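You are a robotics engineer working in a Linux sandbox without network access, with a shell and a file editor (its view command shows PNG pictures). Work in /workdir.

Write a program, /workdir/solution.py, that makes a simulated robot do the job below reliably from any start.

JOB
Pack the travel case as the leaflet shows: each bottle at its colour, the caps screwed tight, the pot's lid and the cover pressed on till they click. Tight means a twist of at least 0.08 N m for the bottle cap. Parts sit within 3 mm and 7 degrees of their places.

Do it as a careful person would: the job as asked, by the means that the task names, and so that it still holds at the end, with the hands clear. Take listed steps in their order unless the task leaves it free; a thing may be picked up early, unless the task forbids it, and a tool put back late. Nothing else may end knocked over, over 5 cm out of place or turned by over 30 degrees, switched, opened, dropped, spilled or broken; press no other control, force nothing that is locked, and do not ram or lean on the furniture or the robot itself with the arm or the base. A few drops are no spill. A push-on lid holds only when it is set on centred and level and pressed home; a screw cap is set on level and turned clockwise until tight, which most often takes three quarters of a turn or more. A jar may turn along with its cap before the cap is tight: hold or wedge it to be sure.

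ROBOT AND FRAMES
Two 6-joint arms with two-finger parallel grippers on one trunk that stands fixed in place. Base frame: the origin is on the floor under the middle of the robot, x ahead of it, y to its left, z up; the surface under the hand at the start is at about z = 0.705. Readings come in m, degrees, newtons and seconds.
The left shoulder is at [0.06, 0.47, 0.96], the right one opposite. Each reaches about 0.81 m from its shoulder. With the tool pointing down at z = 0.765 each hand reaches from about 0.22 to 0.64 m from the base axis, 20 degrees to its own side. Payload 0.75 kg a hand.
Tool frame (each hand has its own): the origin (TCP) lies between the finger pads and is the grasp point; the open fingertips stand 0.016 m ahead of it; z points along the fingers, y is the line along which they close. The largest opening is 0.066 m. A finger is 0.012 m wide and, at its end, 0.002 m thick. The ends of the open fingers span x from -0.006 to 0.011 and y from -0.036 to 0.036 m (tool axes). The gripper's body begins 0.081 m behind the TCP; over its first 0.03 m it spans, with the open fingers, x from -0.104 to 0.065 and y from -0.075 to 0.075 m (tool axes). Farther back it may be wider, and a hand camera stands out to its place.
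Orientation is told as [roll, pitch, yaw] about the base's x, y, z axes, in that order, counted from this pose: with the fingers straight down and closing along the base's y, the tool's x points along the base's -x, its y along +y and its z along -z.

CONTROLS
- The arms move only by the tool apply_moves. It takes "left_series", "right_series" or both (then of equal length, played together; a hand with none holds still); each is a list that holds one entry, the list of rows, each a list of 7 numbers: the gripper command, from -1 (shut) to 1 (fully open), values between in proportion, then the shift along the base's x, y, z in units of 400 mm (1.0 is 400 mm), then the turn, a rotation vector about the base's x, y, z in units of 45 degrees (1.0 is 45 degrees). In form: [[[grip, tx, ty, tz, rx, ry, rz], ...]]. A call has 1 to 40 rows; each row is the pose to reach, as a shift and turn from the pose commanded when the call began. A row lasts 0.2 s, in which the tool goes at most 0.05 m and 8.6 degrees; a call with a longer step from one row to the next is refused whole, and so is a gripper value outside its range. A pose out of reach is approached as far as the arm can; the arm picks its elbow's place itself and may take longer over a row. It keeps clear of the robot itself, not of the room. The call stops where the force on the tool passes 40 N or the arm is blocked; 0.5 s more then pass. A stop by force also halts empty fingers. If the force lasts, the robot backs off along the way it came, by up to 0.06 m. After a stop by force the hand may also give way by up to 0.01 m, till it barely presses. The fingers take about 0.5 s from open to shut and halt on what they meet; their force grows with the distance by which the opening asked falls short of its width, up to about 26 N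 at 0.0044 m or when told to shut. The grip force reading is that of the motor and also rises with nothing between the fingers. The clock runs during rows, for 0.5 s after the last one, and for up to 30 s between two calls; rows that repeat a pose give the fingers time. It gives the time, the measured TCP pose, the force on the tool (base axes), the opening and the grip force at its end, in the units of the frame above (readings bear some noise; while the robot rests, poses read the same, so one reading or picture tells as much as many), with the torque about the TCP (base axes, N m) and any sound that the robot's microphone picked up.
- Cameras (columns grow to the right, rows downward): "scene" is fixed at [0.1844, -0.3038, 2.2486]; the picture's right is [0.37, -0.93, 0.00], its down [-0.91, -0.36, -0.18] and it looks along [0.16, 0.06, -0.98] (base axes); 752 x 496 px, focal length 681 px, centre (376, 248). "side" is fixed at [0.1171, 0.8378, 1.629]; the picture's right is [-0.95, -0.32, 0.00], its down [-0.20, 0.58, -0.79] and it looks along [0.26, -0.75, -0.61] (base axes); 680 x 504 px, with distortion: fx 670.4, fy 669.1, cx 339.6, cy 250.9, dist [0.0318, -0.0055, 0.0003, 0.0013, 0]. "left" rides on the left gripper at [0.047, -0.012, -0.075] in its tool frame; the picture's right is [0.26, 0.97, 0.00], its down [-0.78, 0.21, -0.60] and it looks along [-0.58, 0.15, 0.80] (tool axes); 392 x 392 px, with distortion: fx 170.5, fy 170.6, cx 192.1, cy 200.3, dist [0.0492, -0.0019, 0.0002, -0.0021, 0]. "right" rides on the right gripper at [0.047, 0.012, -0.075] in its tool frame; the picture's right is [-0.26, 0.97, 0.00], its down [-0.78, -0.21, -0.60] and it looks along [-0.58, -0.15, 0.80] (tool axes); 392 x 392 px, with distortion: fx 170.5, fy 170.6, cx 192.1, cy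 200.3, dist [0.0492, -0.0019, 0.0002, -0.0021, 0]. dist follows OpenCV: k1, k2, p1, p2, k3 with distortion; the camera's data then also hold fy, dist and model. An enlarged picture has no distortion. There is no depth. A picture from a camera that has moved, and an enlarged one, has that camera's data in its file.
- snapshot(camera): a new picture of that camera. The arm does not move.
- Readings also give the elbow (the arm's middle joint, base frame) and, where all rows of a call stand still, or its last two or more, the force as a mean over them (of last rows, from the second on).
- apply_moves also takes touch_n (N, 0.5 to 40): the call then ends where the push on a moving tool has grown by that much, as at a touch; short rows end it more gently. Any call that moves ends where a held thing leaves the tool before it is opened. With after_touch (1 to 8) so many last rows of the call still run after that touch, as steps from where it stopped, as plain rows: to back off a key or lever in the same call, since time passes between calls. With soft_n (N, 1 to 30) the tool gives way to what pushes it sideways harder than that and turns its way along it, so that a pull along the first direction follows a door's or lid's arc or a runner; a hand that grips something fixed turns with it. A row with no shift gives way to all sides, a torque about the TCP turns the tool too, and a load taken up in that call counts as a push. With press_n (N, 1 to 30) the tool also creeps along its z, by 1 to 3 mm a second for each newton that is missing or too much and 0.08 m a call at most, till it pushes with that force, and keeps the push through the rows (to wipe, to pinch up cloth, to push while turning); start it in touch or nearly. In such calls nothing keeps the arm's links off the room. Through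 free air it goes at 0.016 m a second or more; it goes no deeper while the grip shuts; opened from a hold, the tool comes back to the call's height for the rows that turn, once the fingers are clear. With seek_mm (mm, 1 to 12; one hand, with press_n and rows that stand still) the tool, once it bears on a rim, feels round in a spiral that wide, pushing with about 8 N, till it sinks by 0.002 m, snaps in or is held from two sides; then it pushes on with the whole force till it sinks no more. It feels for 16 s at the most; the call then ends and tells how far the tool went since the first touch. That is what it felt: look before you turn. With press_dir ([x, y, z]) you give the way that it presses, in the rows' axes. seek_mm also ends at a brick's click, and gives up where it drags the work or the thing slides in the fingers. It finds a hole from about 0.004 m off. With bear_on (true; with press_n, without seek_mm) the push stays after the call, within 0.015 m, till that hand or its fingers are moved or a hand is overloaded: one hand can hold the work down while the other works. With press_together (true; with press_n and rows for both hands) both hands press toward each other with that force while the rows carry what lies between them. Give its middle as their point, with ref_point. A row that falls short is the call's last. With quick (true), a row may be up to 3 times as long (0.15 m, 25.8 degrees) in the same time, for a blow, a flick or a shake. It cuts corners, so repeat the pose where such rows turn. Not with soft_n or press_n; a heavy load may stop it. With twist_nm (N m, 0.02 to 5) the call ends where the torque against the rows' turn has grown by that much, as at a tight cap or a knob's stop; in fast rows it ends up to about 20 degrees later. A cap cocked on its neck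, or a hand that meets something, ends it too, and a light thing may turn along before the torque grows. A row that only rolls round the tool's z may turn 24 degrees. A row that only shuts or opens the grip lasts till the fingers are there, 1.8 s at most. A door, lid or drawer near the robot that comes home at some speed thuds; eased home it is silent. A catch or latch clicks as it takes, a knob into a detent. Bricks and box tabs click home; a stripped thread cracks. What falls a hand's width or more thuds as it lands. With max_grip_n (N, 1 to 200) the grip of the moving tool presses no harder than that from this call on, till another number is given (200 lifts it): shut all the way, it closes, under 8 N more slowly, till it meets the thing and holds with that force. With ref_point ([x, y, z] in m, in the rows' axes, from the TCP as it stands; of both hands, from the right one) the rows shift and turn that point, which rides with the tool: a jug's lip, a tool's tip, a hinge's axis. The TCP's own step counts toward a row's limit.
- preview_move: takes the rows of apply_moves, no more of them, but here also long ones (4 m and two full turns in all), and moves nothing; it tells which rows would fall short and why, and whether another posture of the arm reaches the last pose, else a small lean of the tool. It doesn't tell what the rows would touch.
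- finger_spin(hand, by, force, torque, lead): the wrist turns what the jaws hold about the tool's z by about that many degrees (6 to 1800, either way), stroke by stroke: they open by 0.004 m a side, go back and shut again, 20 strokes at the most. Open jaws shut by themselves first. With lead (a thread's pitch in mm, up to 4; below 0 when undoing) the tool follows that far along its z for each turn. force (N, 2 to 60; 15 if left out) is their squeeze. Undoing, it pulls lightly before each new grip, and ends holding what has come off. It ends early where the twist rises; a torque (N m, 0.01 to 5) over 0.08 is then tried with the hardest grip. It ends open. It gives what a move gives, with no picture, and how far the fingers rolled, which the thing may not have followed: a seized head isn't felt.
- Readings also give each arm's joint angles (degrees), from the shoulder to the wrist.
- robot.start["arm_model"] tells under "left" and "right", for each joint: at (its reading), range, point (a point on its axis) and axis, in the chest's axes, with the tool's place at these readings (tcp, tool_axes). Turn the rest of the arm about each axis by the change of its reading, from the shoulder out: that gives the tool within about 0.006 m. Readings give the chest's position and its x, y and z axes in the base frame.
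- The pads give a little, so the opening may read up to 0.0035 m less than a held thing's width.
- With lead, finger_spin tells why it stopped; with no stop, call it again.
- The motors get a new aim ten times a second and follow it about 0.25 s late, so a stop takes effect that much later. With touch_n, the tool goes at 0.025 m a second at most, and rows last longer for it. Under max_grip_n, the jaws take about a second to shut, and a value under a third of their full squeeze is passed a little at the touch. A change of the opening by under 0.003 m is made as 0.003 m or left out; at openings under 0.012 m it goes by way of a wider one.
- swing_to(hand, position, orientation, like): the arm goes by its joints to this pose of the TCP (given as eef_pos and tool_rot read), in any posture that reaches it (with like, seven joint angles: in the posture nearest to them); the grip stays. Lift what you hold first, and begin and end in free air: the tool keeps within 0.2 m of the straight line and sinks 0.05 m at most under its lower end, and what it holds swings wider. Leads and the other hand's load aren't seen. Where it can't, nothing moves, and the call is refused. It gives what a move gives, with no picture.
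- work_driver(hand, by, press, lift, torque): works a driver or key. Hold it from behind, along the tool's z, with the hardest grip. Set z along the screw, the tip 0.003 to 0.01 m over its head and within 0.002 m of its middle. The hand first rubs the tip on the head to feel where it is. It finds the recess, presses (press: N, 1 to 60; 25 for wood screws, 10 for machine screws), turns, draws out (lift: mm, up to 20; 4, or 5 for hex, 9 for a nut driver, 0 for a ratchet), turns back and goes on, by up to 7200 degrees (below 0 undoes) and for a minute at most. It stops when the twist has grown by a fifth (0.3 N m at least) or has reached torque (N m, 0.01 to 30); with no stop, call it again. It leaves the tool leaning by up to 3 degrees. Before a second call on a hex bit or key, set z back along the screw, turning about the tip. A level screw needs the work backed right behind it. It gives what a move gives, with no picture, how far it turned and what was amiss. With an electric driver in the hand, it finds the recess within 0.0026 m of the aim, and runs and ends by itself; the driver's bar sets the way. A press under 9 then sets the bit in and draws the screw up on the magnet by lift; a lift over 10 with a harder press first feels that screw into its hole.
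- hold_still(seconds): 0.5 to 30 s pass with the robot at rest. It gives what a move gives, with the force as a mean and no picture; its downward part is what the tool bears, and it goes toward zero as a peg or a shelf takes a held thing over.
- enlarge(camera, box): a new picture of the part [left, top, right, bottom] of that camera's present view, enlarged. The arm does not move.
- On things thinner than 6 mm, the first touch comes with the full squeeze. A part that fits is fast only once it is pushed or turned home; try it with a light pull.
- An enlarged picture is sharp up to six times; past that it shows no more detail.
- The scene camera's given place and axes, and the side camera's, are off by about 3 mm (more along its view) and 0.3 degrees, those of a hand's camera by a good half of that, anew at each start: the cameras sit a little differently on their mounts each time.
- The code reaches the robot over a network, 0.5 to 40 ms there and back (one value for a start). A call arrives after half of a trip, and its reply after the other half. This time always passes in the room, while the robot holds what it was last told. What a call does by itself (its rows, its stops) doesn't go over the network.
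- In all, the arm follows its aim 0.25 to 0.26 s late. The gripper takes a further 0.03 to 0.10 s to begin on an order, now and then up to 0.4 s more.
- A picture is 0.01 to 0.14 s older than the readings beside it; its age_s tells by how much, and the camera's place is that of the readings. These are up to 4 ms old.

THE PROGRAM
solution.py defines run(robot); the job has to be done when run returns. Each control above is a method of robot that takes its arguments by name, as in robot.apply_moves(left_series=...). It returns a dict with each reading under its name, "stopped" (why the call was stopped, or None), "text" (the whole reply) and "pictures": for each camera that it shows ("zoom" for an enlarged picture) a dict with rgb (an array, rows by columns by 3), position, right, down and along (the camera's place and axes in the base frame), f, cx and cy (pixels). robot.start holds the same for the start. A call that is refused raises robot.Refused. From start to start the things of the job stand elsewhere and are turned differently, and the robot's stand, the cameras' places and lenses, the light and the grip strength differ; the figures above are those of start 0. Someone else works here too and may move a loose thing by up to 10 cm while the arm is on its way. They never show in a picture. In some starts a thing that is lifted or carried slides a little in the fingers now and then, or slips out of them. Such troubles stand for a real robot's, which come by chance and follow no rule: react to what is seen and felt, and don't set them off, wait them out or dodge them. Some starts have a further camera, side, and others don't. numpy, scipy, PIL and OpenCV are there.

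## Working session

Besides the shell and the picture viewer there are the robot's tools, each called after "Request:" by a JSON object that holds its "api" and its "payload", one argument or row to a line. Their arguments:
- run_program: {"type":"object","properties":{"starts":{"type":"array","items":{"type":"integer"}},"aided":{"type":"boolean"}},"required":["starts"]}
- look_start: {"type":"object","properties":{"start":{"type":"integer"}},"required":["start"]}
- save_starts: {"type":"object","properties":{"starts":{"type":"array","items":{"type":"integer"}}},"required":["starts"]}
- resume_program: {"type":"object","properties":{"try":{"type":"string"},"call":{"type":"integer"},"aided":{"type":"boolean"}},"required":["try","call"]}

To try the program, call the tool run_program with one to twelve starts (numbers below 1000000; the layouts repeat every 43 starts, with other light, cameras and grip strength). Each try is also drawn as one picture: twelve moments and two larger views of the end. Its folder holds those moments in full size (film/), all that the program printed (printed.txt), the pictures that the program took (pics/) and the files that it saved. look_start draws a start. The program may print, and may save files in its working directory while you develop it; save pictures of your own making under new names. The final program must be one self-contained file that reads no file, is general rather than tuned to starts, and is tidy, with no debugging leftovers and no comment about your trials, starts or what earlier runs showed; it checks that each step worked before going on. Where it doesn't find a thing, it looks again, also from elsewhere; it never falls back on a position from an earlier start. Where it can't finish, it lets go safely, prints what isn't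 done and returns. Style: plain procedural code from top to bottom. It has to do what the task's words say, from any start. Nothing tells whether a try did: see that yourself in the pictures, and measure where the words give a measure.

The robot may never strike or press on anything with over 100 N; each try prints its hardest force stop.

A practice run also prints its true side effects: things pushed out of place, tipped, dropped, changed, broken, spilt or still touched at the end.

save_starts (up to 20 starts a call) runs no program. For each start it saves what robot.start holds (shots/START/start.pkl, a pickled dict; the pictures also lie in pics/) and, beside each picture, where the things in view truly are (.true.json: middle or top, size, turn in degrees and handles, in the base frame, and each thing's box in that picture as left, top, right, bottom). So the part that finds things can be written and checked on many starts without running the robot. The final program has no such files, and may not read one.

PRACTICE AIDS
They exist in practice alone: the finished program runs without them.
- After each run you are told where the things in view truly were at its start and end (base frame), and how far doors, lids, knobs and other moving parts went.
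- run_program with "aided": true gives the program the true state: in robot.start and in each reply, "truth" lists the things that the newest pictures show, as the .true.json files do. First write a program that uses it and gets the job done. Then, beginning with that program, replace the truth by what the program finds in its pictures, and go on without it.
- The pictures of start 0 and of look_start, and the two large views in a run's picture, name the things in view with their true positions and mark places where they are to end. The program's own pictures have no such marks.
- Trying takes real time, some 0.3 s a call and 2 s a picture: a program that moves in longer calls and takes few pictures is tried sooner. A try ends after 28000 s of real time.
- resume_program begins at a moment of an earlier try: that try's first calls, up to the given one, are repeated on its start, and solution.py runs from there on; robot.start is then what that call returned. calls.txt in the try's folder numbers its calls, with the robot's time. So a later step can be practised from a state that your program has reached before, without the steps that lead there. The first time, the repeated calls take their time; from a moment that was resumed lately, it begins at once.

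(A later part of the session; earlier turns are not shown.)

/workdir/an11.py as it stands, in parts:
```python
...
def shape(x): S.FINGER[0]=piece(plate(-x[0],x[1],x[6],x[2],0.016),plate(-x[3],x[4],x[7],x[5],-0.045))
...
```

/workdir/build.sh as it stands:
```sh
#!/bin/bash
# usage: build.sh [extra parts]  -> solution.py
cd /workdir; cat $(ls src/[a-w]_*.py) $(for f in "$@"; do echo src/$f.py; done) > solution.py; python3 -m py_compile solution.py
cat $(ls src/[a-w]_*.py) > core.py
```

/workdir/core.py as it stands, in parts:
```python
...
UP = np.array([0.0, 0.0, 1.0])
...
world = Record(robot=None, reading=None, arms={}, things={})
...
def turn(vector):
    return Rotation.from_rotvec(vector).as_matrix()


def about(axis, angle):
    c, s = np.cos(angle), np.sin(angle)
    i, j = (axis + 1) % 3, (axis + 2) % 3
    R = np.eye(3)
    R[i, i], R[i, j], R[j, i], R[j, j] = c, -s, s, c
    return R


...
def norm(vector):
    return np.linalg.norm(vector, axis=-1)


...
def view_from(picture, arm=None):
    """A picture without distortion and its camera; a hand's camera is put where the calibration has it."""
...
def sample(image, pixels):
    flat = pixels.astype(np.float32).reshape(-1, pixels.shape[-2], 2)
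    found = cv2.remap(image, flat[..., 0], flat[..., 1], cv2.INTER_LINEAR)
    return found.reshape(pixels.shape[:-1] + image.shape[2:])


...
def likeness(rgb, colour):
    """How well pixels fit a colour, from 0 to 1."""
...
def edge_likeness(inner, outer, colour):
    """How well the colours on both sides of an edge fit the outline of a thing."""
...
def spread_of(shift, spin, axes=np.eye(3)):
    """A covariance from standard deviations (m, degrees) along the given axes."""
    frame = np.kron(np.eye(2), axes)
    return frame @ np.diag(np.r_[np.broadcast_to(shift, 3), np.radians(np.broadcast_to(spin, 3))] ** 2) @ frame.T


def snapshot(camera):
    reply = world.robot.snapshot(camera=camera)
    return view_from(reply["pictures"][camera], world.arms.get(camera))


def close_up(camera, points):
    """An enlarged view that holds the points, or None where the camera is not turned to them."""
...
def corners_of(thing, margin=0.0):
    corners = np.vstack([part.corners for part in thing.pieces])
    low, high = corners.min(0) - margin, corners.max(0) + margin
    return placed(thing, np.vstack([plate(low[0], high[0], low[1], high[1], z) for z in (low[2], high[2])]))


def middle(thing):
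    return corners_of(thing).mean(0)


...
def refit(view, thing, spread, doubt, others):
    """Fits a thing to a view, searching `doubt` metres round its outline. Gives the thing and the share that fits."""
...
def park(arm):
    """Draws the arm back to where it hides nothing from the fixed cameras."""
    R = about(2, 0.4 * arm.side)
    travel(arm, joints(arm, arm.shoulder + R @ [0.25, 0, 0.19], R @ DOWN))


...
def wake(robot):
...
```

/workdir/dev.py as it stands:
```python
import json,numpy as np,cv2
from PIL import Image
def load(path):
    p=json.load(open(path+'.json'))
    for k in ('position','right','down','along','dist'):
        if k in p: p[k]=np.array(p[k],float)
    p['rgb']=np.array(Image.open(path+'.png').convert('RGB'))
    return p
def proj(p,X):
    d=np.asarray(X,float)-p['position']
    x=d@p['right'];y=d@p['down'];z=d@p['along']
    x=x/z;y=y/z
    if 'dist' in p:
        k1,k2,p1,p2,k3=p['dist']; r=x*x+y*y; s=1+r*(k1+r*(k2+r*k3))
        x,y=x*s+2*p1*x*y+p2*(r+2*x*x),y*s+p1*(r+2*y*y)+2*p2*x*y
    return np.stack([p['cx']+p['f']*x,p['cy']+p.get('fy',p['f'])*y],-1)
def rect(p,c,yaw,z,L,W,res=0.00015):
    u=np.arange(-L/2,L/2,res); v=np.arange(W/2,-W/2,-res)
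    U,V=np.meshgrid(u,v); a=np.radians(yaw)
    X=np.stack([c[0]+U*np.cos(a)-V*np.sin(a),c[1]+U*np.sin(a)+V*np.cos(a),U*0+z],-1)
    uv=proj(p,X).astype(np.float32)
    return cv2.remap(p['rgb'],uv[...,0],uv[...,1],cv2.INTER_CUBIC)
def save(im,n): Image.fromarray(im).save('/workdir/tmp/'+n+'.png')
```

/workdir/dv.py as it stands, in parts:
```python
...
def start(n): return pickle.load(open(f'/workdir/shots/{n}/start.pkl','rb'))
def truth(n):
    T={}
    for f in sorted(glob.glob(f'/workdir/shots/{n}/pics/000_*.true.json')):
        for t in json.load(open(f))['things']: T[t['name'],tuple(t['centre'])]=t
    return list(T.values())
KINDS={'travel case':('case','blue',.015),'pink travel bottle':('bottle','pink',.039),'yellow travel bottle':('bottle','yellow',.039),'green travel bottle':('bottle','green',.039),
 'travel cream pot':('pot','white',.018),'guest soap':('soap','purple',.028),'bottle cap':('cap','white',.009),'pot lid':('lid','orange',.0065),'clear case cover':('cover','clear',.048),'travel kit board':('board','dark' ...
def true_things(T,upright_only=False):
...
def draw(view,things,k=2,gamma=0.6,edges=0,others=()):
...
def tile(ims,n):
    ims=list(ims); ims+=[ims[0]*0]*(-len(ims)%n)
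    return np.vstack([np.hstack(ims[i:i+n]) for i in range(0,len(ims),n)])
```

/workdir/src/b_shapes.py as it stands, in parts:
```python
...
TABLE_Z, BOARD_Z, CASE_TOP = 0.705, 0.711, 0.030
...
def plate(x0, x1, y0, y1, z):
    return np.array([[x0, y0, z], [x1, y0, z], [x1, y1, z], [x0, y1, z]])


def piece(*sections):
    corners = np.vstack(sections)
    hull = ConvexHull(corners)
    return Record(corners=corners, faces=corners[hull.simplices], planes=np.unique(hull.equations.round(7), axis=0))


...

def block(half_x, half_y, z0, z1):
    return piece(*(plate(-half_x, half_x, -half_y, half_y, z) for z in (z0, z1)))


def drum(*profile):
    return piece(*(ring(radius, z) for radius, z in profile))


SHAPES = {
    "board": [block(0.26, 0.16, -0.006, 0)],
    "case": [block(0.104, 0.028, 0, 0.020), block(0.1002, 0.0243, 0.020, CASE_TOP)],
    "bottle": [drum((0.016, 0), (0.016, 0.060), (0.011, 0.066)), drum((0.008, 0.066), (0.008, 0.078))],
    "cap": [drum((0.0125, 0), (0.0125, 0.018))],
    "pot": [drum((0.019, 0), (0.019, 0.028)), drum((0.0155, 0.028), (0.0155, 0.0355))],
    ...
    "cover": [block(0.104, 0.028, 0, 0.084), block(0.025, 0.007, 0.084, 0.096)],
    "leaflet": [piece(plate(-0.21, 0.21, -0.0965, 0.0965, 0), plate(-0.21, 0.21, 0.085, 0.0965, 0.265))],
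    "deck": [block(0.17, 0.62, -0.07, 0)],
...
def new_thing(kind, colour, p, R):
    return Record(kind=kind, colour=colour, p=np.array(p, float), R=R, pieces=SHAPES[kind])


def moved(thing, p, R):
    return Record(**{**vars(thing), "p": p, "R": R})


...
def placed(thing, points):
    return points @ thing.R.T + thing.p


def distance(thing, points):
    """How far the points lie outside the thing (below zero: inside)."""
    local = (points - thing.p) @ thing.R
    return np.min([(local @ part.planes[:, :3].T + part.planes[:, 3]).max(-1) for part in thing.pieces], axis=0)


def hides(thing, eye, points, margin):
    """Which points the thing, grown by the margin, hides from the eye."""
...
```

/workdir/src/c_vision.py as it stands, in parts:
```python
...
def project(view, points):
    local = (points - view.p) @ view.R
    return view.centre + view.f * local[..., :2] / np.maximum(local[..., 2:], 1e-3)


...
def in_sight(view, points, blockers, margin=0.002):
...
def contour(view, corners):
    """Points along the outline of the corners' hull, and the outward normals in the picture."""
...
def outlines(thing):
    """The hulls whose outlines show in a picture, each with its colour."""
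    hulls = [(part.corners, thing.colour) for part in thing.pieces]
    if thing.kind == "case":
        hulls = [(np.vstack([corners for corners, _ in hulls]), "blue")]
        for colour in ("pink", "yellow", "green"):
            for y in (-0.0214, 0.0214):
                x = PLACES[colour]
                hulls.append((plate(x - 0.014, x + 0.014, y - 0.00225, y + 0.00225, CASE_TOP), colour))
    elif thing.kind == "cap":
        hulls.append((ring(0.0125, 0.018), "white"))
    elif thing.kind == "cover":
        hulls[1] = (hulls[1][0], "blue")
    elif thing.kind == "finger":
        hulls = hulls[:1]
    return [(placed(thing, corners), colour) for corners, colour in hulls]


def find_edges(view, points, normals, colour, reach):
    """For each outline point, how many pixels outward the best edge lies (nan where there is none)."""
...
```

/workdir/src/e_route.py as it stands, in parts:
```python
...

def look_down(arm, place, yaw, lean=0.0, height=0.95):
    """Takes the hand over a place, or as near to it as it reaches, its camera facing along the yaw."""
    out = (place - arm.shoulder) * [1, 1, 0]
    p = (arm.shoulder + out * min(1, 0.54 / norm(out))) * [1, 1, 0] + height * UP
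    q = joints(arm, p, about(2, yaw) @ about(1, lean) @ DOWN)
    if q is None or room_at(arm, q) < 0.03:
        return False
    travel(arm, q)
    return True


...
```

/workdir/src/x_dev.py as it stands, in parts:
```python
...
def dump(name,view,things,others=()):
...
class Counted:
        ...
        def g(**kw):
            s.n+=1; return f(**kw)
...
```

View /workdir/tmp/a.png

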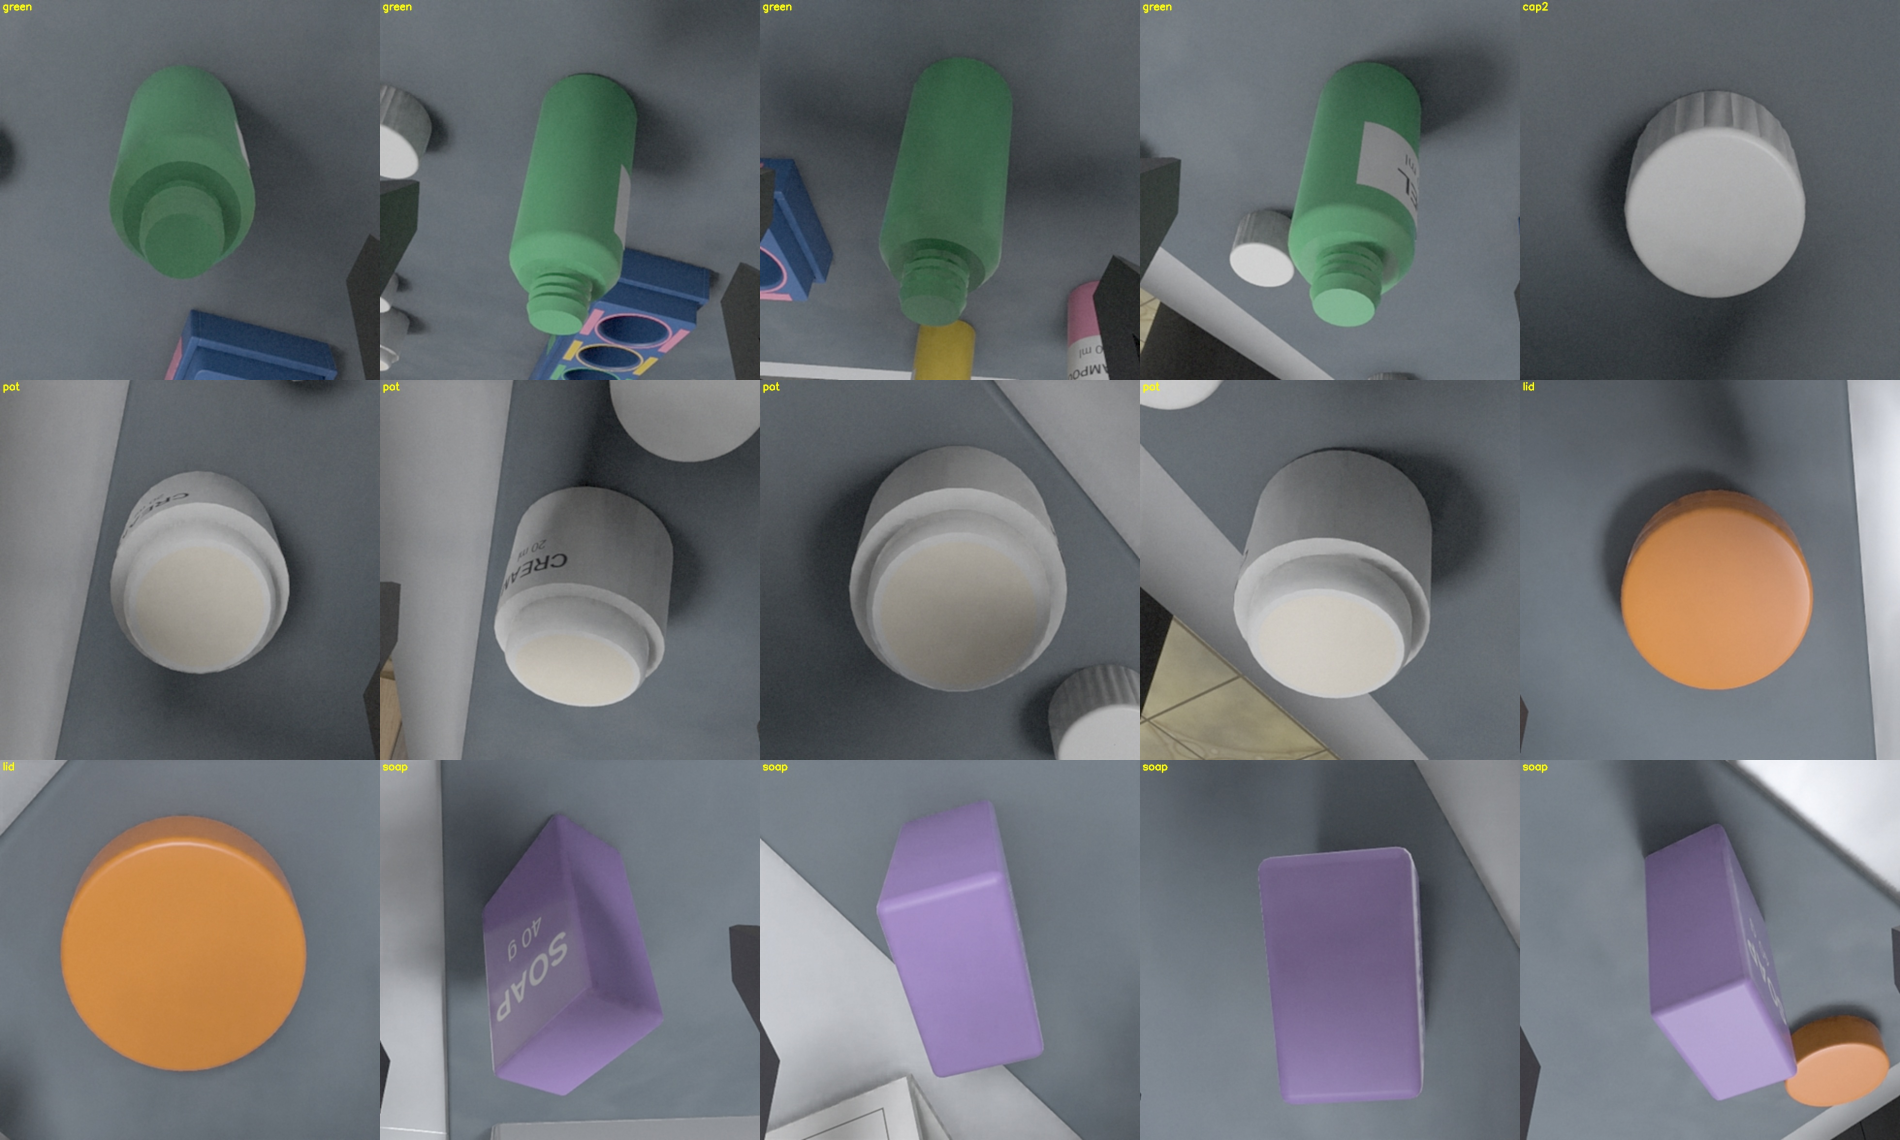

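```bash
cd /workdir; python3 - <<'E'
s=open('src/b_shapes.py').read()
s=s.replace('''def block(half_x, half_y, z0, z1):
    return piece(*(plate(-half_x, half_x, -half_y, half_y, z) for z in (z0, z1)))
''','''def block(half_x, half_y, z0, z1, bevel=0.0):
    return piece(*(plate(x - half_x, half_x - x, y - half_y, half_y - y, height)
                   for x, y, z in bevel * (1 - np.eye(3)) for height in (z0 + z, z1 - z)))
''')
s=s.replace("    corners = np.vstack(sections)\n    hull","    corners = np.unique(np.vstack(sections), axis=0)\n    hull")
open('src/b_shapes.py','w').write(s)
s=open('src/c_vision.py').read()
s=s.replace('''        if thing.kind == "finger":
            seen &= (points - thing.p) @ thing.R[:, 2] > -0.025
''','''        if thing.kind == "finger":
            seen &= (points - thing.p) @ thing.R[:, 2] > -0.025
        elif thing.kind in ("bottle", "pot"):
            seen &= ~hides(thing, view.p, 2 * points - view.p, -0.0003)
''')
open('src/c_vision.py','w').write(s)
E
./build.sh; cat > fitshape.py <<'E'
from dv import *
from scipy.optimize import least_squares
arms,things=pickle.load(open('runs/015_start5/state_69.pkl','rb'))
def load(name):
    V=[]
    for f in sorted(glob.glob(f'runs/020_start5/v*_{name}.pkl')):
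        v=pickle.load(open(f,'rb'))[0]; v.image=v.image.astype(np.float32); V.append(v)
    return V
M={'green':([16,.8,60,11,66,8.5,76,7,78],[.05,1,2,2,2,1,2,1,.1],lambda a:[drum((a[0]-a[1],0),(a[0],a[1]),(a[0],a[2]),(a[3],a[4])),drum((a[5],a[4]),(a[5],a[6]),(a[7],a[8]))]),
 'pot':([19,.8,28,15.5,33,14,35.5],[.05,1,2,2,2,2,.3],lambda a:[drum((a[0]-a[1],0),(a[0],a[1]),(a[0],a[2])),drum((a[3],a[2]),(a[3],a[4]),(a[5],a[6]))]),
 'lid':([19,13,1],[.05,.2,1],lambda a:[drum((a[0],0),(a[0],a[1]-a[2]),(a[0]-a[2],a[1]))]),
 'cap2':([12.5,18,.6],[.2,.2,1],lambda a:[drum((a[0],0),(a[0],a[1]-a[2]),(a[0]-a[2],a[1]))]),
 'soap':([11,18,56,1.2],[.3,.3,.3,1],lambda a:[block(a[0],a[1],0,a[2],a[3])]),
 'cover':([104,28,84,1,25,7,96,1.5,84],[.3,.3,3,1,2,2,.3,1,3],lambda a:[block(a[0],a[1],0,a[2],a[3]),block(a[4],a[5],a[8],a[6],a[7])]),
 'case':([104,28,20,1,100.2,24.3,30,1],[.1,.1,2,1,1,1,.1,1],lambda a:[block(a[0],a[1],0,a[2],a[3]),block(a[4],a[5],a[2]-.005,a[6],a[7])])}
ims=[]
for name in sys.argv[1:]:
    a0,sd,f=M[name]; a0=np.array(a0,float); sd=np.array(sd); V=load(name); t0=things[name]; n=len(a0)
    x=np.zeros(n+3+6*len(V)); S=np.r_[sd/1000,.003,.003,.02 if name in('soap','cover','case') else 1e-6,np.tile([.0005]*3+[.003]*3,len(V))]
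    def make(x):
        x=x*S; t=moved(t0,t0.p+[x[n],x[n+1],0],about(2,x[n+2])@t0.R); t.pieces=f(np.abs(a0/1000+x[:n]))
        return t,[Record(**{**vars(v),'p':v.p+c[:3],'R':turn(c[3:])@v.R}) for v,c in zip(V,x[n+3:].reshape(-1,6))]
    for reach in (14,8,4,3):
        t,W=make(x); E=[]
        for i,v in enumerate(W):
            for j,(c,col) in enumerate(outlines(t)):
                P,N=contour(v,c); ok=in_sight(v,P,v.fingers)
                if t.kind in('bottle','pot'): ok&=~hides(t,v.p,2*P-v.p,-.0003)
                if name=='cap2' and j: continue
                if not ok.any(): continue
                P,N=P[ok],N[ok]; o=find_edges(v,P,N,col,reach); ok=~np.isnan(o); E.append((i,j,(project(v,P)+o[:,None]*N)[ok],N[ok]))
        def res(x):
            t,W=make(x); O=outlines(t)
            return np.hstack([((U*N).sum(1)-(project(W[i],O[j][0])@N.T).max(0)) for i,j,U,N in E])
        r=res(x); 
        for it in range(3):
            w=0.5/np.sqrt(1+(r/max(1,reach/3))**2); J=np.array([(res(x+np.eye(len(x))[k]*.02)-r)/.02 for k in range(len(x))]).T*w[:,None]
            x=x+np.linalg.solve(J.T@J+np.eye(len(x)),-J.T@(w*r)-x); r=res(x)
    print(name,a0+x[:n]*sd,'pos',x[n:n+2]*3,'rms',np.median(abs(r)),'cam',np.abs(x[n+3:]).max())
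    t,W=make(x); ims+=[cv2.resize(draw(v,[t],2,0.6,3),(480,480),interpolation=cv2.INTER_AREA) for v in W[:4]]
save(tile(ims,4),'a')
E
time python3 fitshape.py green pot lid cap2 soap; python3 fitshape.py case cover
```

```text
green [16.03  1.12 60.71 12.27 66.19  8.4  75.47  7.58 78.09] pos [-0.81 -0.85] rms 0.2269845130418613 cam 1.6409835496139824
pot [19.03  2.26 28.84 18.23 30.29 14.89 35.91] pos [-0.09 -0.14] rms 0.15237094607076074 cam 1.8039228588901002
lid [19.04 13.02  0.56] pos [-1.5   1.36] rms 0.16457381596040932 cam 0.66469715103828
cap2 [12.75 17.96  1.59] pos [0.63 0.15] rms 0.34046105100840407 cam 0.44202254036996147
soap [10.82 17.98 55.77  1.22] pos [-1.69  1.46] rms 0.2894780893951179 cam 2.463011146845295
case [104.04  27.92  17.78   0.6  100.64  24.17  30.01   0.54] pos [-0.34 -0.11] rms 0.3628312484623031 cam 2.366653297705044
cover [103.94  27.72  82.54   1.85  24.75   6.81  95.89   2.01  82.21] pos [-1.1   0.51] rms 0.35688628395291744 cam 0.9071067589504064
real	0m7.012s
user	0m7.432s
sys	0m0.301s
```

View /workdir/tmp/a.png

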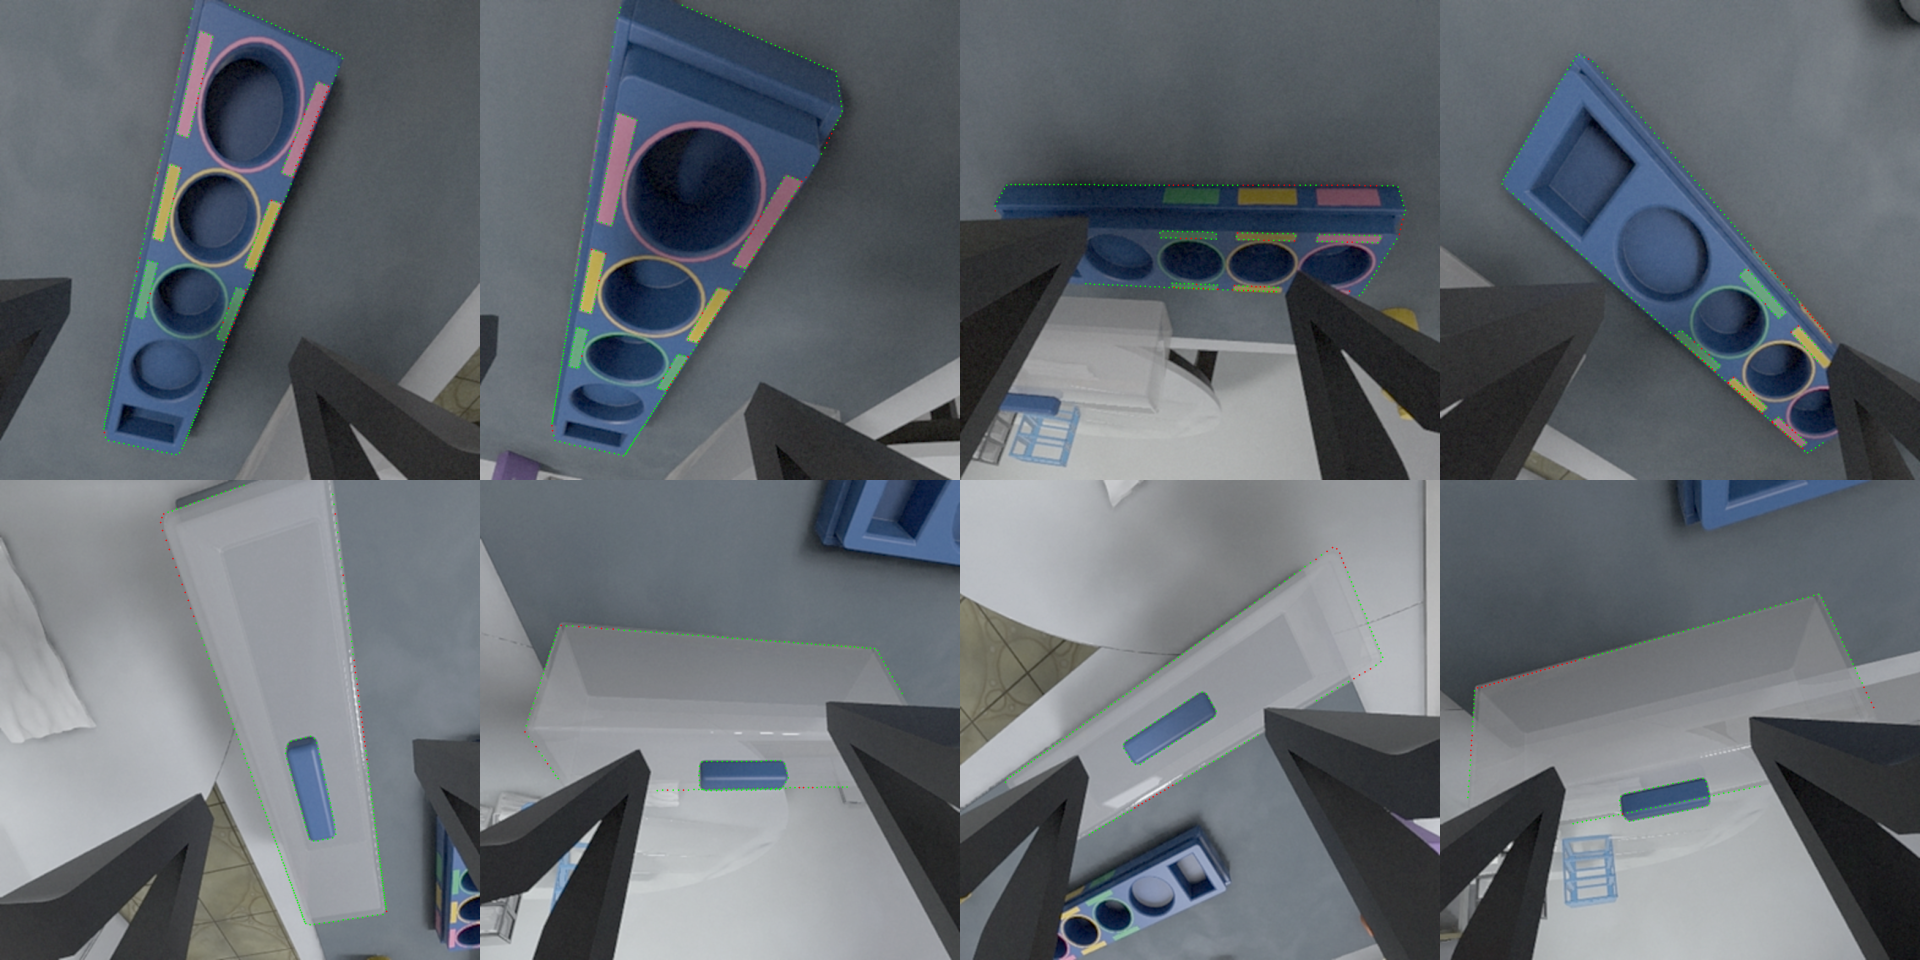

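```bash
cd /workdir; python3 - <<'E'
s=open('src/b_shapes.py').read()
a=s.index('    "case": [block'); b=s.index('    "leaflet"')
s=s[:a]+'''    "case": [block(0.104, 0.028, 0, 0.018, 0.0006), block(0.1005, 0.0242, 0.014, CASE_TOP, 0.0006)],
    "bottle": [drum((0.015, 0), (0.016, 0.001), (0.016, 0.0607), (0.0122, 0.066)),
               drum((0.0084, 0.066), (0.0084, 0.0755), (0.0076, 0.078))],
    "cap": [drum((0.0126, 0), (0.0126, 0.017), (0.0116, 0.018))],
    "pot": [drum((0.017, 0), (0.019, 0.002), (0.019, 0.028)), drum((0.016, 0.028), (0.016, 0.034), (0.0146, 0.036))],
    "lid": [drum((0.019, 0), (0.019, 0.0123), (0.0183, 0.013))],
    "soap": [block(0.011, 0.018, 0, 0.056, 0.0013)],
    "cover": [piece(plate(-0.104, 0.104, -0.028, 0.028, 0), block(0.104, 0.028, 0, 0.0823, 0.002).corners),
              block(0.025, 0.007, 0.082, 0.096, 0.002)],
'''+s[b:]
open('src/b_shapes.py','w').write(s)
E
./build.sh
python3 - <<'E'
from dv import *
SH=[np.array([.06,.47]),np.array([.06,-.47])]
for n in range(30):
    T=truth(n); g=lambda k:[t for t in T if t['name']==k]
    c=g('travel case')[0]; b=g('travel kit board')[0]; v=g('clear case cover')
    def worst(p,yaw): 
        d=np.array([np.cos(yaw),np.sin(yaw)]); return max(min(norm(p+x*d-s) for s in SH) for x in(-.079,-.041,-.003))
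    p=np.array(c['centre'][:2]); y=np.radians(c['yaw'])
    need=min((r for r in np.arange(0,.15,.005) for a in np.arange(0,6.28,.2) if worst(p+r*np.array([np.cos(a),np.sin(a)]),y)<.575),default=9)
    s='%2d board %.2f %.2f case %.2f %.2f yaw %4d worst %.3f move %.3f'%(n,*b['centre'][:2],*p,c['yaw'],worst(p,y),need)
    if v:
        v=v[0]; t=true_things([v])[0]; h=placed(t,np.array([0,0,.09])); out=(h[:2]-SH[1])/norm(h[:2]-SH[1])
        s+=' | cover %.2f %.2f yaw %4d tilt %3d handle R %.2f L %.2f facing %4d'%(*v['centre'][:2],v['yaw'],v['tilt'],norm(h[:2]-SH[1]),norm(h[:2]-SH[0]),np.degrees(np.arctan2(np.cross(np.r_[out,0],t.R[:,2])[2],out@t.R[:2,2])))
    s+=' | far '+' '.join('%s%.2f'%(t['name'][:1] if 'bottle' in t['name'][-6:] else t['name'][-3:],min(norm(np.array(t['centre'][:2])-s_) for s_ in SH)) for t in T if t['name'] in KINDS and KINDS[t['name']][0] not in('case','board','cover') and min(norm(np.array(t['centre'][:2])-s_) for s_ in SH)>.58)
    print(s)
E
```

```text
 0 board 0.47 -0.11 case 0.48 -0.11 yaw  -89 worst 0.604 move 0.030 | cover 0.61 -0.14 yaw  103 tilt  90 handle R 0.68 L 0.85 facing  -16 | far p0.62 y0.68
 1 board 0.41 -0.07 case 0.41 -0.07 yaw  -90 worst 0.579 move 0.005 | cover 0.51 -0.24 yaw  -98 tilt  90 handle R 0.47 L 0.82 facing  142 | far y0.60
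 2 board 0.41 -0.07 case 0.42 -0.10 yaw   77 worst 0.515 move 0.000 | cover 0.52 -0.20 yaw  -90 tilt   0 handle R 0.53 L 0.82 facing    0 | far 
 3 board 0.47 -0.03 case 0.47 -0.03 yaw  -90 worst 0.620 move 0.065 | cover 0.59 -0.10 yaw  -72 tilt  90 handle R 0.61 L 0.76 facing  161 | far p0.61 y0.61
 4 board 0.47 -0.12 case 0.47 -0.12 yaw  -91 worst 0.599 move 0.025 | cover 0.61 -0.22 yaw  -82 tilt  90 handle R 0.57 L 0.86 facing  162 | far p0.65 y0.67 oap0.61
 5 board 0.40 0.06 case 0.41 0.05 yaw  -92 worst 0.541 move 0.000 | cover 0.52 -0.09 yaw  -92 tilt   0 handle R 0.60 L 0.72 facing    0 | far 
 6 board 0.35 -0.19 case 0.36 -0.19 yaw  -90 worst 0.470 move 0.000 | cover 0.49 -0.23 yaw   85 tilt  90 handle R 0.53 L 0.84 facing  -32 | far y0.59
 7 board 0.45 -0.02 case 0.46 -0.02 yaw  -89 worst 0.602 move 0.040 | cover 0.59 -0.16 yaw  -55 tilt  90 handle R 0.58 L 0.82 facing -174 | far y0.59 oap0.68
 8 board 0.46 -0.17 case 0.46 -0.14 yaw   -2 worst 0.514 move 0.000 | cover 0.61 -0.30 yaw   95 tilt  90 handle R 0.62 L 0.97 facing  -11 | far p0.66 y0.65 g0.60
 9 board 0.46 -0.12 case 0.42 -0.12 yaw  167 worst 0.544 move 0.000 | cover 0.59 -0.22 yaw   95 tilt  90 handle R 0.63 L 0.90 facing  -18 | far p0.62 y0.67
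10 board 0.45 -0.03 case 0.46 -0.03 yaw  -91 worst 0.606 move 0.045 | cover 0.57 -0.07 yaw  103 tilt  90 handle R 0.69 L 0.76 facing  -23 | far y0.59
11 board 0.46 -0.03 case 0.41 -0.04 yaw  -19 worst 0.559 move 0.000 | cover 0.62 -0.15 yaw   98 tilt  98 handle R 0.68 L 0.86 facing  -20 | far y0.59
12 board 0.40 -0.08 case 0.41 -0.08 yaw  -90 worst 0.580 move 0.010 | cover 0.55 -0.10 yaw  126 tilt  90 handle R 0.65 L 0.76 facing    0 | far p0.62
13 board 0.50 -0.06 case 0.49 -0.09 yaw  -95 worst 0.635 move 0.065 | cover 0.64 -0.18 yaw  -64 tilt  90 handle R 0.61 L 0.86 facing  179 | far p0.62 y0.63
14 board 0.41 -0.07 case 0.41 -0.07 yaw  -90 worst 0.579 move 0.005 | cover 0.56 -0.22 yaw  132 tilt  90 handle R 0.60 L 0.85 facing   14 | far y0.62
15 board 0.47 -0.06 case 0.48 -0.06 yaw  -88 worst 0.615 move 0.060 | cover 0.60 -0.09 yaw   83 tilt  90 handle R 0.69 L 0.81 facing  -39 | far y0.59
16 board 0.40 -0.04 case 0.40 -0.04 yaw  -91 worst 0.577 move 0.005 | cover 0.54 -0.09 yaw   82 tilt  90 handle R 0.64 L 0.77 facing  -43 | far 
17 board 0.46 -0.00 case 0.42 0.01 yaw    1 worst 0.579 move 0.005 | cover 0.61 -0.09 yaw  -64 tilt  90 handle R 0.63 L 0.77 facing  170 | far p0.58
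18 board 0.41 -0.07 case 0.41 -0.07 yaw  -90 worst 0.579 move 0.005 | cover 0.54 -0.18 yaw  -54 tilt  90 handle R 0.52 L 0.81 facing -174 | far p0.60 y0.59
19 board 0.46 -0.08 case 0.46 -0.08 yaw  -93 worst 0.618 move 0.050 | cover 0.55 -0.22 yaw   80 tilt  90 handle R 0.58 L 0.88 facing  -34 | far p0.59 y0.59
20 board 0.45 -0.07 case 0.40 -0.12 yaw  161 worst 0.527 move 0.000 | cover 0.55 -0.26 yaw  169 tilt  90 handle R 0.56 L 0.85 facing   52 | far p0.59 y0.60 oap0.59
21 board 0.44 -0.03 case 0.43 -0.05 yaw  -82 worst 0.585 move 0.010 | cover 0.56 -0.17 yaw  -92 tilt   0 handle R 0.58 L 0.81 facing    0 | far p0.59 oap0.63
22 board 0.46 -0.02 case 0.47 0.03 yaw   -1 worst 0.600 move 0.025 | cover 0.61 -0.17 yaw  -23 tilt  90 handle R 0.60 L 0.87 facing -138 | far 
23 board 0.46 0.03 case 0.45 -0.01 yaw  104 worst 0.602 move 0.030 | cover 0.58 -0.10 yaw  -89 tilt   0 handle R 0.64 L 0.77 facing    0 | far y0.62
24 board 0.41 -0.07 case 0.41 -0.07 yaw  -90 worst 0.579 move 0.005 | cover 0.58 -0.14 yaw   -8 tilt  90 handle R 0.59 L 0.83 facing -127 | far y0.59
25 board 0.46 -0.02 case 0.49 0.01 yaw -173 worst 0.682 move 0.110 | cover 0.57 -0.15 yaw  -90 tilt   0 handle R 0.60 L 0.81 facing    0 | far y0.62
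26 board 0.35 -0.17 case 0.36 -0.17 yaw  -90 worst 0.483 move 0.000 | cover 0.52 -0.29 yaw   -7 tilt  90 handle R 0.47 L 0.92 facing -113 | far y0.62
27 board 0.40 -0.03 case 0.41 -0.03 yaw  -89 worst 0.579 move 0.005 | cover 0.54 -0.12 yaw  -86 tilt  90 handle R 0.56 L 0.74 facing  146 | far p0.58 y0.60
28 board 0.41 0.03 case 0.41 0.03 yaw  -90 worst 0.560 move 0.000 | cover 0.58 -0.09 yaw   26 tilt  91 handle R 0.64 L 0.81 facing  -95 | far 
29 board 0.42 -0.08 case 0.42 -0.08 yaw  -90 worst 0.591 move 0.020 | cover 0.58 -0.13 yaw  155 tilt  90 handle R 0.66 L 0.77 facing   29 | far p0.63 y0.63
```

```bash
cd /workdir; git init -q 2>/dev/null; printf 'runs\nshots\ntmp\npics\nstart0\n__pycache__\n' > .gitignore; git mv -k src/d_calib.py src/f_calib.py 2>/dev/null; [ -f src/d_calib.py ] && mv src/d_calib.py src/f_calib.py
python3 - <<'E'
s=open('src/e_route.py').read()
a=s.index('def look_down'); tail=s[a:]; s=s[:a].rstrip()+'\n'
open('src/e_route.py','w').write(s)
open('src/f_calib.py','a').write('\n\n'+tail)
s=open('src/b_shapes.py').read()
s=s.replace('''pieces=SHAPES[kind])
''','''pieces=SHAPES[kind], packed=False)
''')
open('src/b_shapes.py','w').write(s)
E
cat > src/g_find.py <<'E'

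# ---------------------------------------------------------------- finding things

LEVEL, ON_SIDE, ON_FACE, OVERTURNED = np.eye(3), about(0, np.pi / 2), about(1, np.pi / 2), about(1, np.pi)
ROUND = ("bottle", "cap", "pot", "lid")
RESTS = {"bottle": [LEVEL, ON_FACE], "cap": [LEVEL, ON_FACE], "pot": [LEVEL, ON_FACE, OVERTURNED],
         "lid": [LEVEL, ON_FACE], "soap": [LEVEL, ON_SIDE, ON_FACE], "cover": [LEVEL, ON_SIDE]}
KIT = {"case": ("case", "blue"), "board": ("board", "dark"), "cover": ("cover", "clear"),
       "pink": ("bottle", "pink"), "yellow": ("bottle", "yellow"), "green": ("bottle", "green"),
       "soap": ("soap", "purple"), "lid": ("lid", "orange"), "pot": ("pot", "white"),
       "cap 1": ("cap", "white"), "cap 2": ("cap", "white"), "cap 3": ("cap", "white")}
TABLE = np.array([0.5, 0, TABLE_Z]), np.array([0.33, 0.55])    # middle and half size of the searched area


def grid(half, gap):
    x, y = (np.arange(-(size // gap), size // gap + 0.5) * gap for size in np.broadcast_to(half, 2))
    return np.stack(np.meshgrid(x, y, 0), -1).reshape(-1, 3)


def over_board(points, margin=0.0):
    board = world.things.get("board")
    return board is None or (abs((points - board.p) @ board.R)[..., :2] < np.array([0.26, 0.16]) - margin).all(-1)


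def mark(thing):
    """The point by which a thing is searched: its middle, or the cover's handle."""
    return placed(thing, np.array([0, 0, 0.089])) if thing.kind == "cover" else middle(thing)


def grounded(thing):
    """The thing raised or lowered so that it lies on the board or the table."""
    if thing.kind == "board":
        return moved(thing, np.r_[thing.p[:2], BOARD_Z], thing.R)
    points = placed(thing, np.vstack([part.corners for part in thing.pieces]))
    floor = BOARD_Z if over_board(middle(thing)) else TABLE_Z
    return moved(thing, thing.p + (floor - points[:, 2].min()) * UP, thing.R)


def stood(thing, R, place):
    thing = moved(thing, np.zeros(3), R)
    return grounded(moved(thing, place - mark(thing), R))


def scan(view, thing, shifts, gap):
    """How well the thing's outline suits the view at each shift, give or take the gap."""
    total, count = np.zeros(len(shifts)), 0
    gap = gap * view.f / norm(thing.p - view.p)
    for corners, colour in outlines(thing):
        points, normals = contour(view, corners)
        points, normals = points[::len(points) // 32 + 1], normals[::len(points) // 32 + 1]
        pixels = project(view, points)
        depth = np.minimum(gap, 0.8 * ((pixels - pixels.mean(0)) * normals).sum(1))[:, None]
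        pixels = project(view, points + shifts[:, None])
        inner, outer = sample(view.image, pixels - depth * normals), sample(view.image, pixels + gap * normals)
        contrast = norm(inner - outer) / (norm(inner + outer) / 2 + 20)
        weight = np.ptp(corners, axis=0).max() ** 0.5
        total += weight * (contrast / (contrast + 0.1) * edge_likeness(inner, outer, colour)).mean(1)
        count += weight
    return total / count


def guesses(view, thing, others, area):
    """Resting poses of the thing that suit the view, with their scores."""
    size = np.ptp(corners_of(moved(thing, thing.p, LEVEL)), axis=0).max()
    gap = max(0.0035, size / 42)
    chart = likeness(view.image, "blue" if thing.kind == "cover" else thing.colour)
    chart = cv2.GaussianBlur(chart, (0, 0), (0.012 if thing.kind == "case" else 0.003) * view.f / norm(area[0] - view.p))
    found = []
    for cell in area[0] + grid(area[1] + 13 * gap, 27 * gap):
        for rest in RESTS.get(thing.kind, [LEVEL]):
            shifts = grid(13.5 * gap, gap)
            marks = mark(stood(thing, rest, cell)) + shifts
            keep = in_sight(view, marks, view.fingers) & (sample(chart, project(view, marks)) > 0.25)
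            for other in others:
                if keep.any() and other.kind != "board" and thing.kind != "board":
                    keep[keep] = distance(other, marks[keep]) > 0
            shifts = shifts[keep]
            upright = thing.kind in ROUND and abs(rest[2, 2]) > 0.5
            halves = (0,) if upright or thing.kind in ("board", "soap", "cap", "lid") else (0, np.pi)
            for half in halves if len(shifts) else ():
                yaws = [0] if upright else half + np.linspace(0, np.pi, int(1.2 * size / gap), endpoint=False)
                scores = np.array([scan(view, stood(thing, about(2, yaw) @ rest, cell), shifts, gap) for yaw in yaws])
                i, j = np.unravel_index(scores.argmax(), scores.shape)
                found.append((scores[i, j], stood(thing, about(2, yaws[i]) @ rest, cell + shifts[j])))
    return sorted(found, key=lambda pair: -pair[0]), gap


def fit_resting(view, thing, doubt, others):
    """Fits a thing that lies flat; lets it lean or lie higher only if that fits clearly better."""
    size = np.ptp(corners_of(thing), axis=0).max()
    yaw = 0.01 if thing.kind in ROUND and abs(thing.R[2, 2]) > 0.999 else np.degrees(2 * doubt / size)
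    flat, share = refit(view, thing, spread_of([doubt, doubt, 0.0003], [0.01, 0.01, yaw]), doubt, others)
    if share < 0.8 and not thing.packed and thing.kind not in ("board", "case", "leaflet"):
        free, better = refit(view, flat, spread_of([0.003, 0.003, 0.002], np.degrees(0.005 / size)), 0.003, others)
        if better > share + 0.15:
            return free, better - 0.1
    return flat, share


def search(camera, view, thing, others, area=TABLE):
    """Searches a view for a thing and checks the best guesses in enlarged pictures. Gives it or None."""
    found, gap = guesses(view, thing, others, area)
    best, best_score, best_share = None, 0, 0.5
    for score, guess in found[:8]:
        if score < max(0.12, 0.7 * best_score):
            break
        close = close_up(camera, corners_of(guess, 3 * gap))
        if close:
            guess, share = fit_resting(close, guess, 1.5 * gap, others)
            if share > best_share:
                best, best_score, best_share = guess, score, share
    return best
E
./build.sh; cat > tsurvey.py <<'E'
from dv import *
class Off:
    def __init__(s,start): s.start=start; s.n=0
    def enlarge(s,camera,box):
        s.n+=1; p=s.start['pictures'][camera]; v=world.cameras[camera]; H,W=v.image.shape[:2]; k=W/(box[2]-box[0])
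        f=v.f*k; c=(v.centre+.5-box[:2])*k
        M=np.array([[k,0,c[0]-.5-k*v.centre[0]],[0,k,c[1]-.5-k*v.centre[1]]]); im=cv2.warpAffine(v.image,M,(W,H),flags=cv2.INTER_CUBIC).clip(0,255)
        k2=min(1,2.5/k); im=cv2.resize(im,None,fx=k2,fy=k2,interpolation=cv2.INTER_AREA)
        return {'pictures':{'zoom':dict(rgb=im,f=f*k2,cx=c[0]*k2,cy=c[1]*k2,**{k:p[k] for k in('position','right','down','along')})}}
ims=[]
for n in map(int,sys.argv[1:]):
    R=Off(start(n)); wake(R); TT=true_things(truth(n)); t0=time.time(); out=[]
    view=close_up('scene',TABLE[0]+plate(-.33,.33,-.55,.55,0))
    for name,(k,c) in KIT.items():
        t=search('scene',view,new_thing(k,c,[0,0,0],LEVEL),list(world.things.values()),(world.things['case'].p,0.0) if k=='board' else TABLE)
        if t is None: out.append(name+':NONE'); continue
        world.things[name]=t; C=[u for u in TT if (u.kind,u.colour)==(k,c)]
        if not C: out.append(name+':?'); continue
        u=min(C,key=lambda u:norm(middle(u)-middle(t))); d=middle(t)-middle(u)
        if k=='case': d0=d
        if norm((d-d0)[:2])>.005 or (u.R[:,2]@t.R[:,2]<.95): out.append('%s:%.0fmm/%.0f'%(name,norm((d-d0)[:2])*1000,np.degrees(np.arccos(np.clip(u.R[:,2]@t.R[:,2],-1,1)))))
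        if k=='case' and u.R[:,0]@t.R[:,0]<.99: out.append('caseyaw')
    print(n,'%.0fs'%(time.time()-t0),R.n,out,flush=True)
    ims.append(cv2.resize(draw(view,list(world.things.values()),2),(640,430),interpolation=cv2.INTER_AREA))
save(tile(ims,3),'a')
E
python3 tsurvey.py 0 1 3 5 24 26
```

```text
Traceback (most recent call last):
  File "/workdir/tsurvey.py", line 15, in <module>
    t=search('scene',view,new_thing(k,c,[0,0,0],LEVEL),list(world.things.values()),(world.things['case'].p,0.0) if k=='board' else TABLE)
                                                                                    ~~~~~~~~~~~~^^^^^^^^
KeyError: 'case'
```

View /workdir/tmp/a.png

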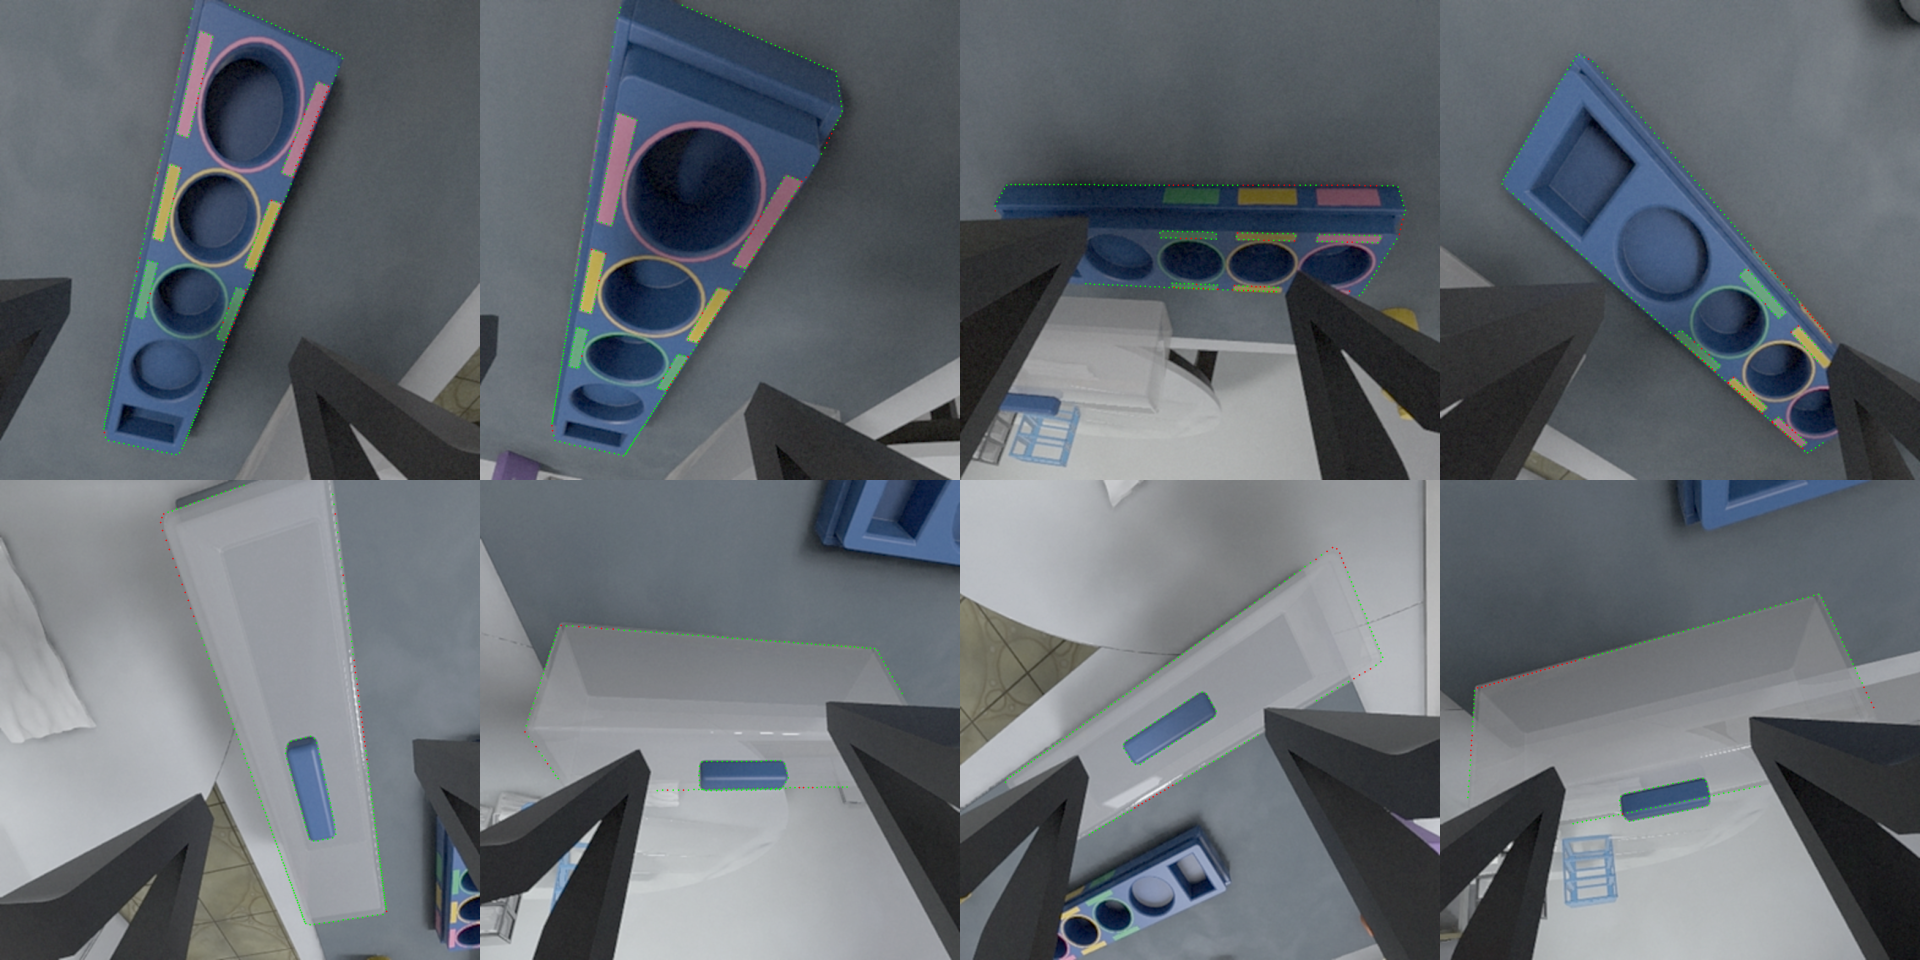

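```bash
cd /workdir; cat > src/x_mosaic.py <<'E'
import pickle
def run(robot):
    wake(robot)
    for a in world.arms.values(): park(a)
    out={}
    for cam in ('scene','side'):
        if cam not in world.cameras: continue
        pic=robot.snapshot(camera=cam)['pictures'][cam]; v=view_from(pic); H,W=v.image.shape[:2]
        px=np.clip(project(v,TABLE[0]+np.vstack([plate(-.33,.25,-.5,.5,z) for z in (0,.1)])),0,[W,H]); lo,hi=px.min(0),px.max(0); w,h=W//4,H//4; tiles=[]
        if cam=='scene':
          for x in np.linspace(lo[0],max(lo[0],hi[0]-w),int((hi[0]-lo[0])/(w-6))+1):
            for y in np.linspace(lo[1],max(lo[1],hi[1]-h),int((hi[1]-lo[1])/(h-6))+1):
                x0,y0=int(min(x,W-w)),int(min(y,H-h)); tiles.append(robot.enlarge(camera=cam,box=[x0,y0,x0+w,y0+h])['pictures']['zoom'])
        out[cam]=(pic,tiles)
    pickle.dump((robot.start,out),open('mosaic.pkl','wb'))
E
./build.sh x_mosaic
```

```text
(no output)
```

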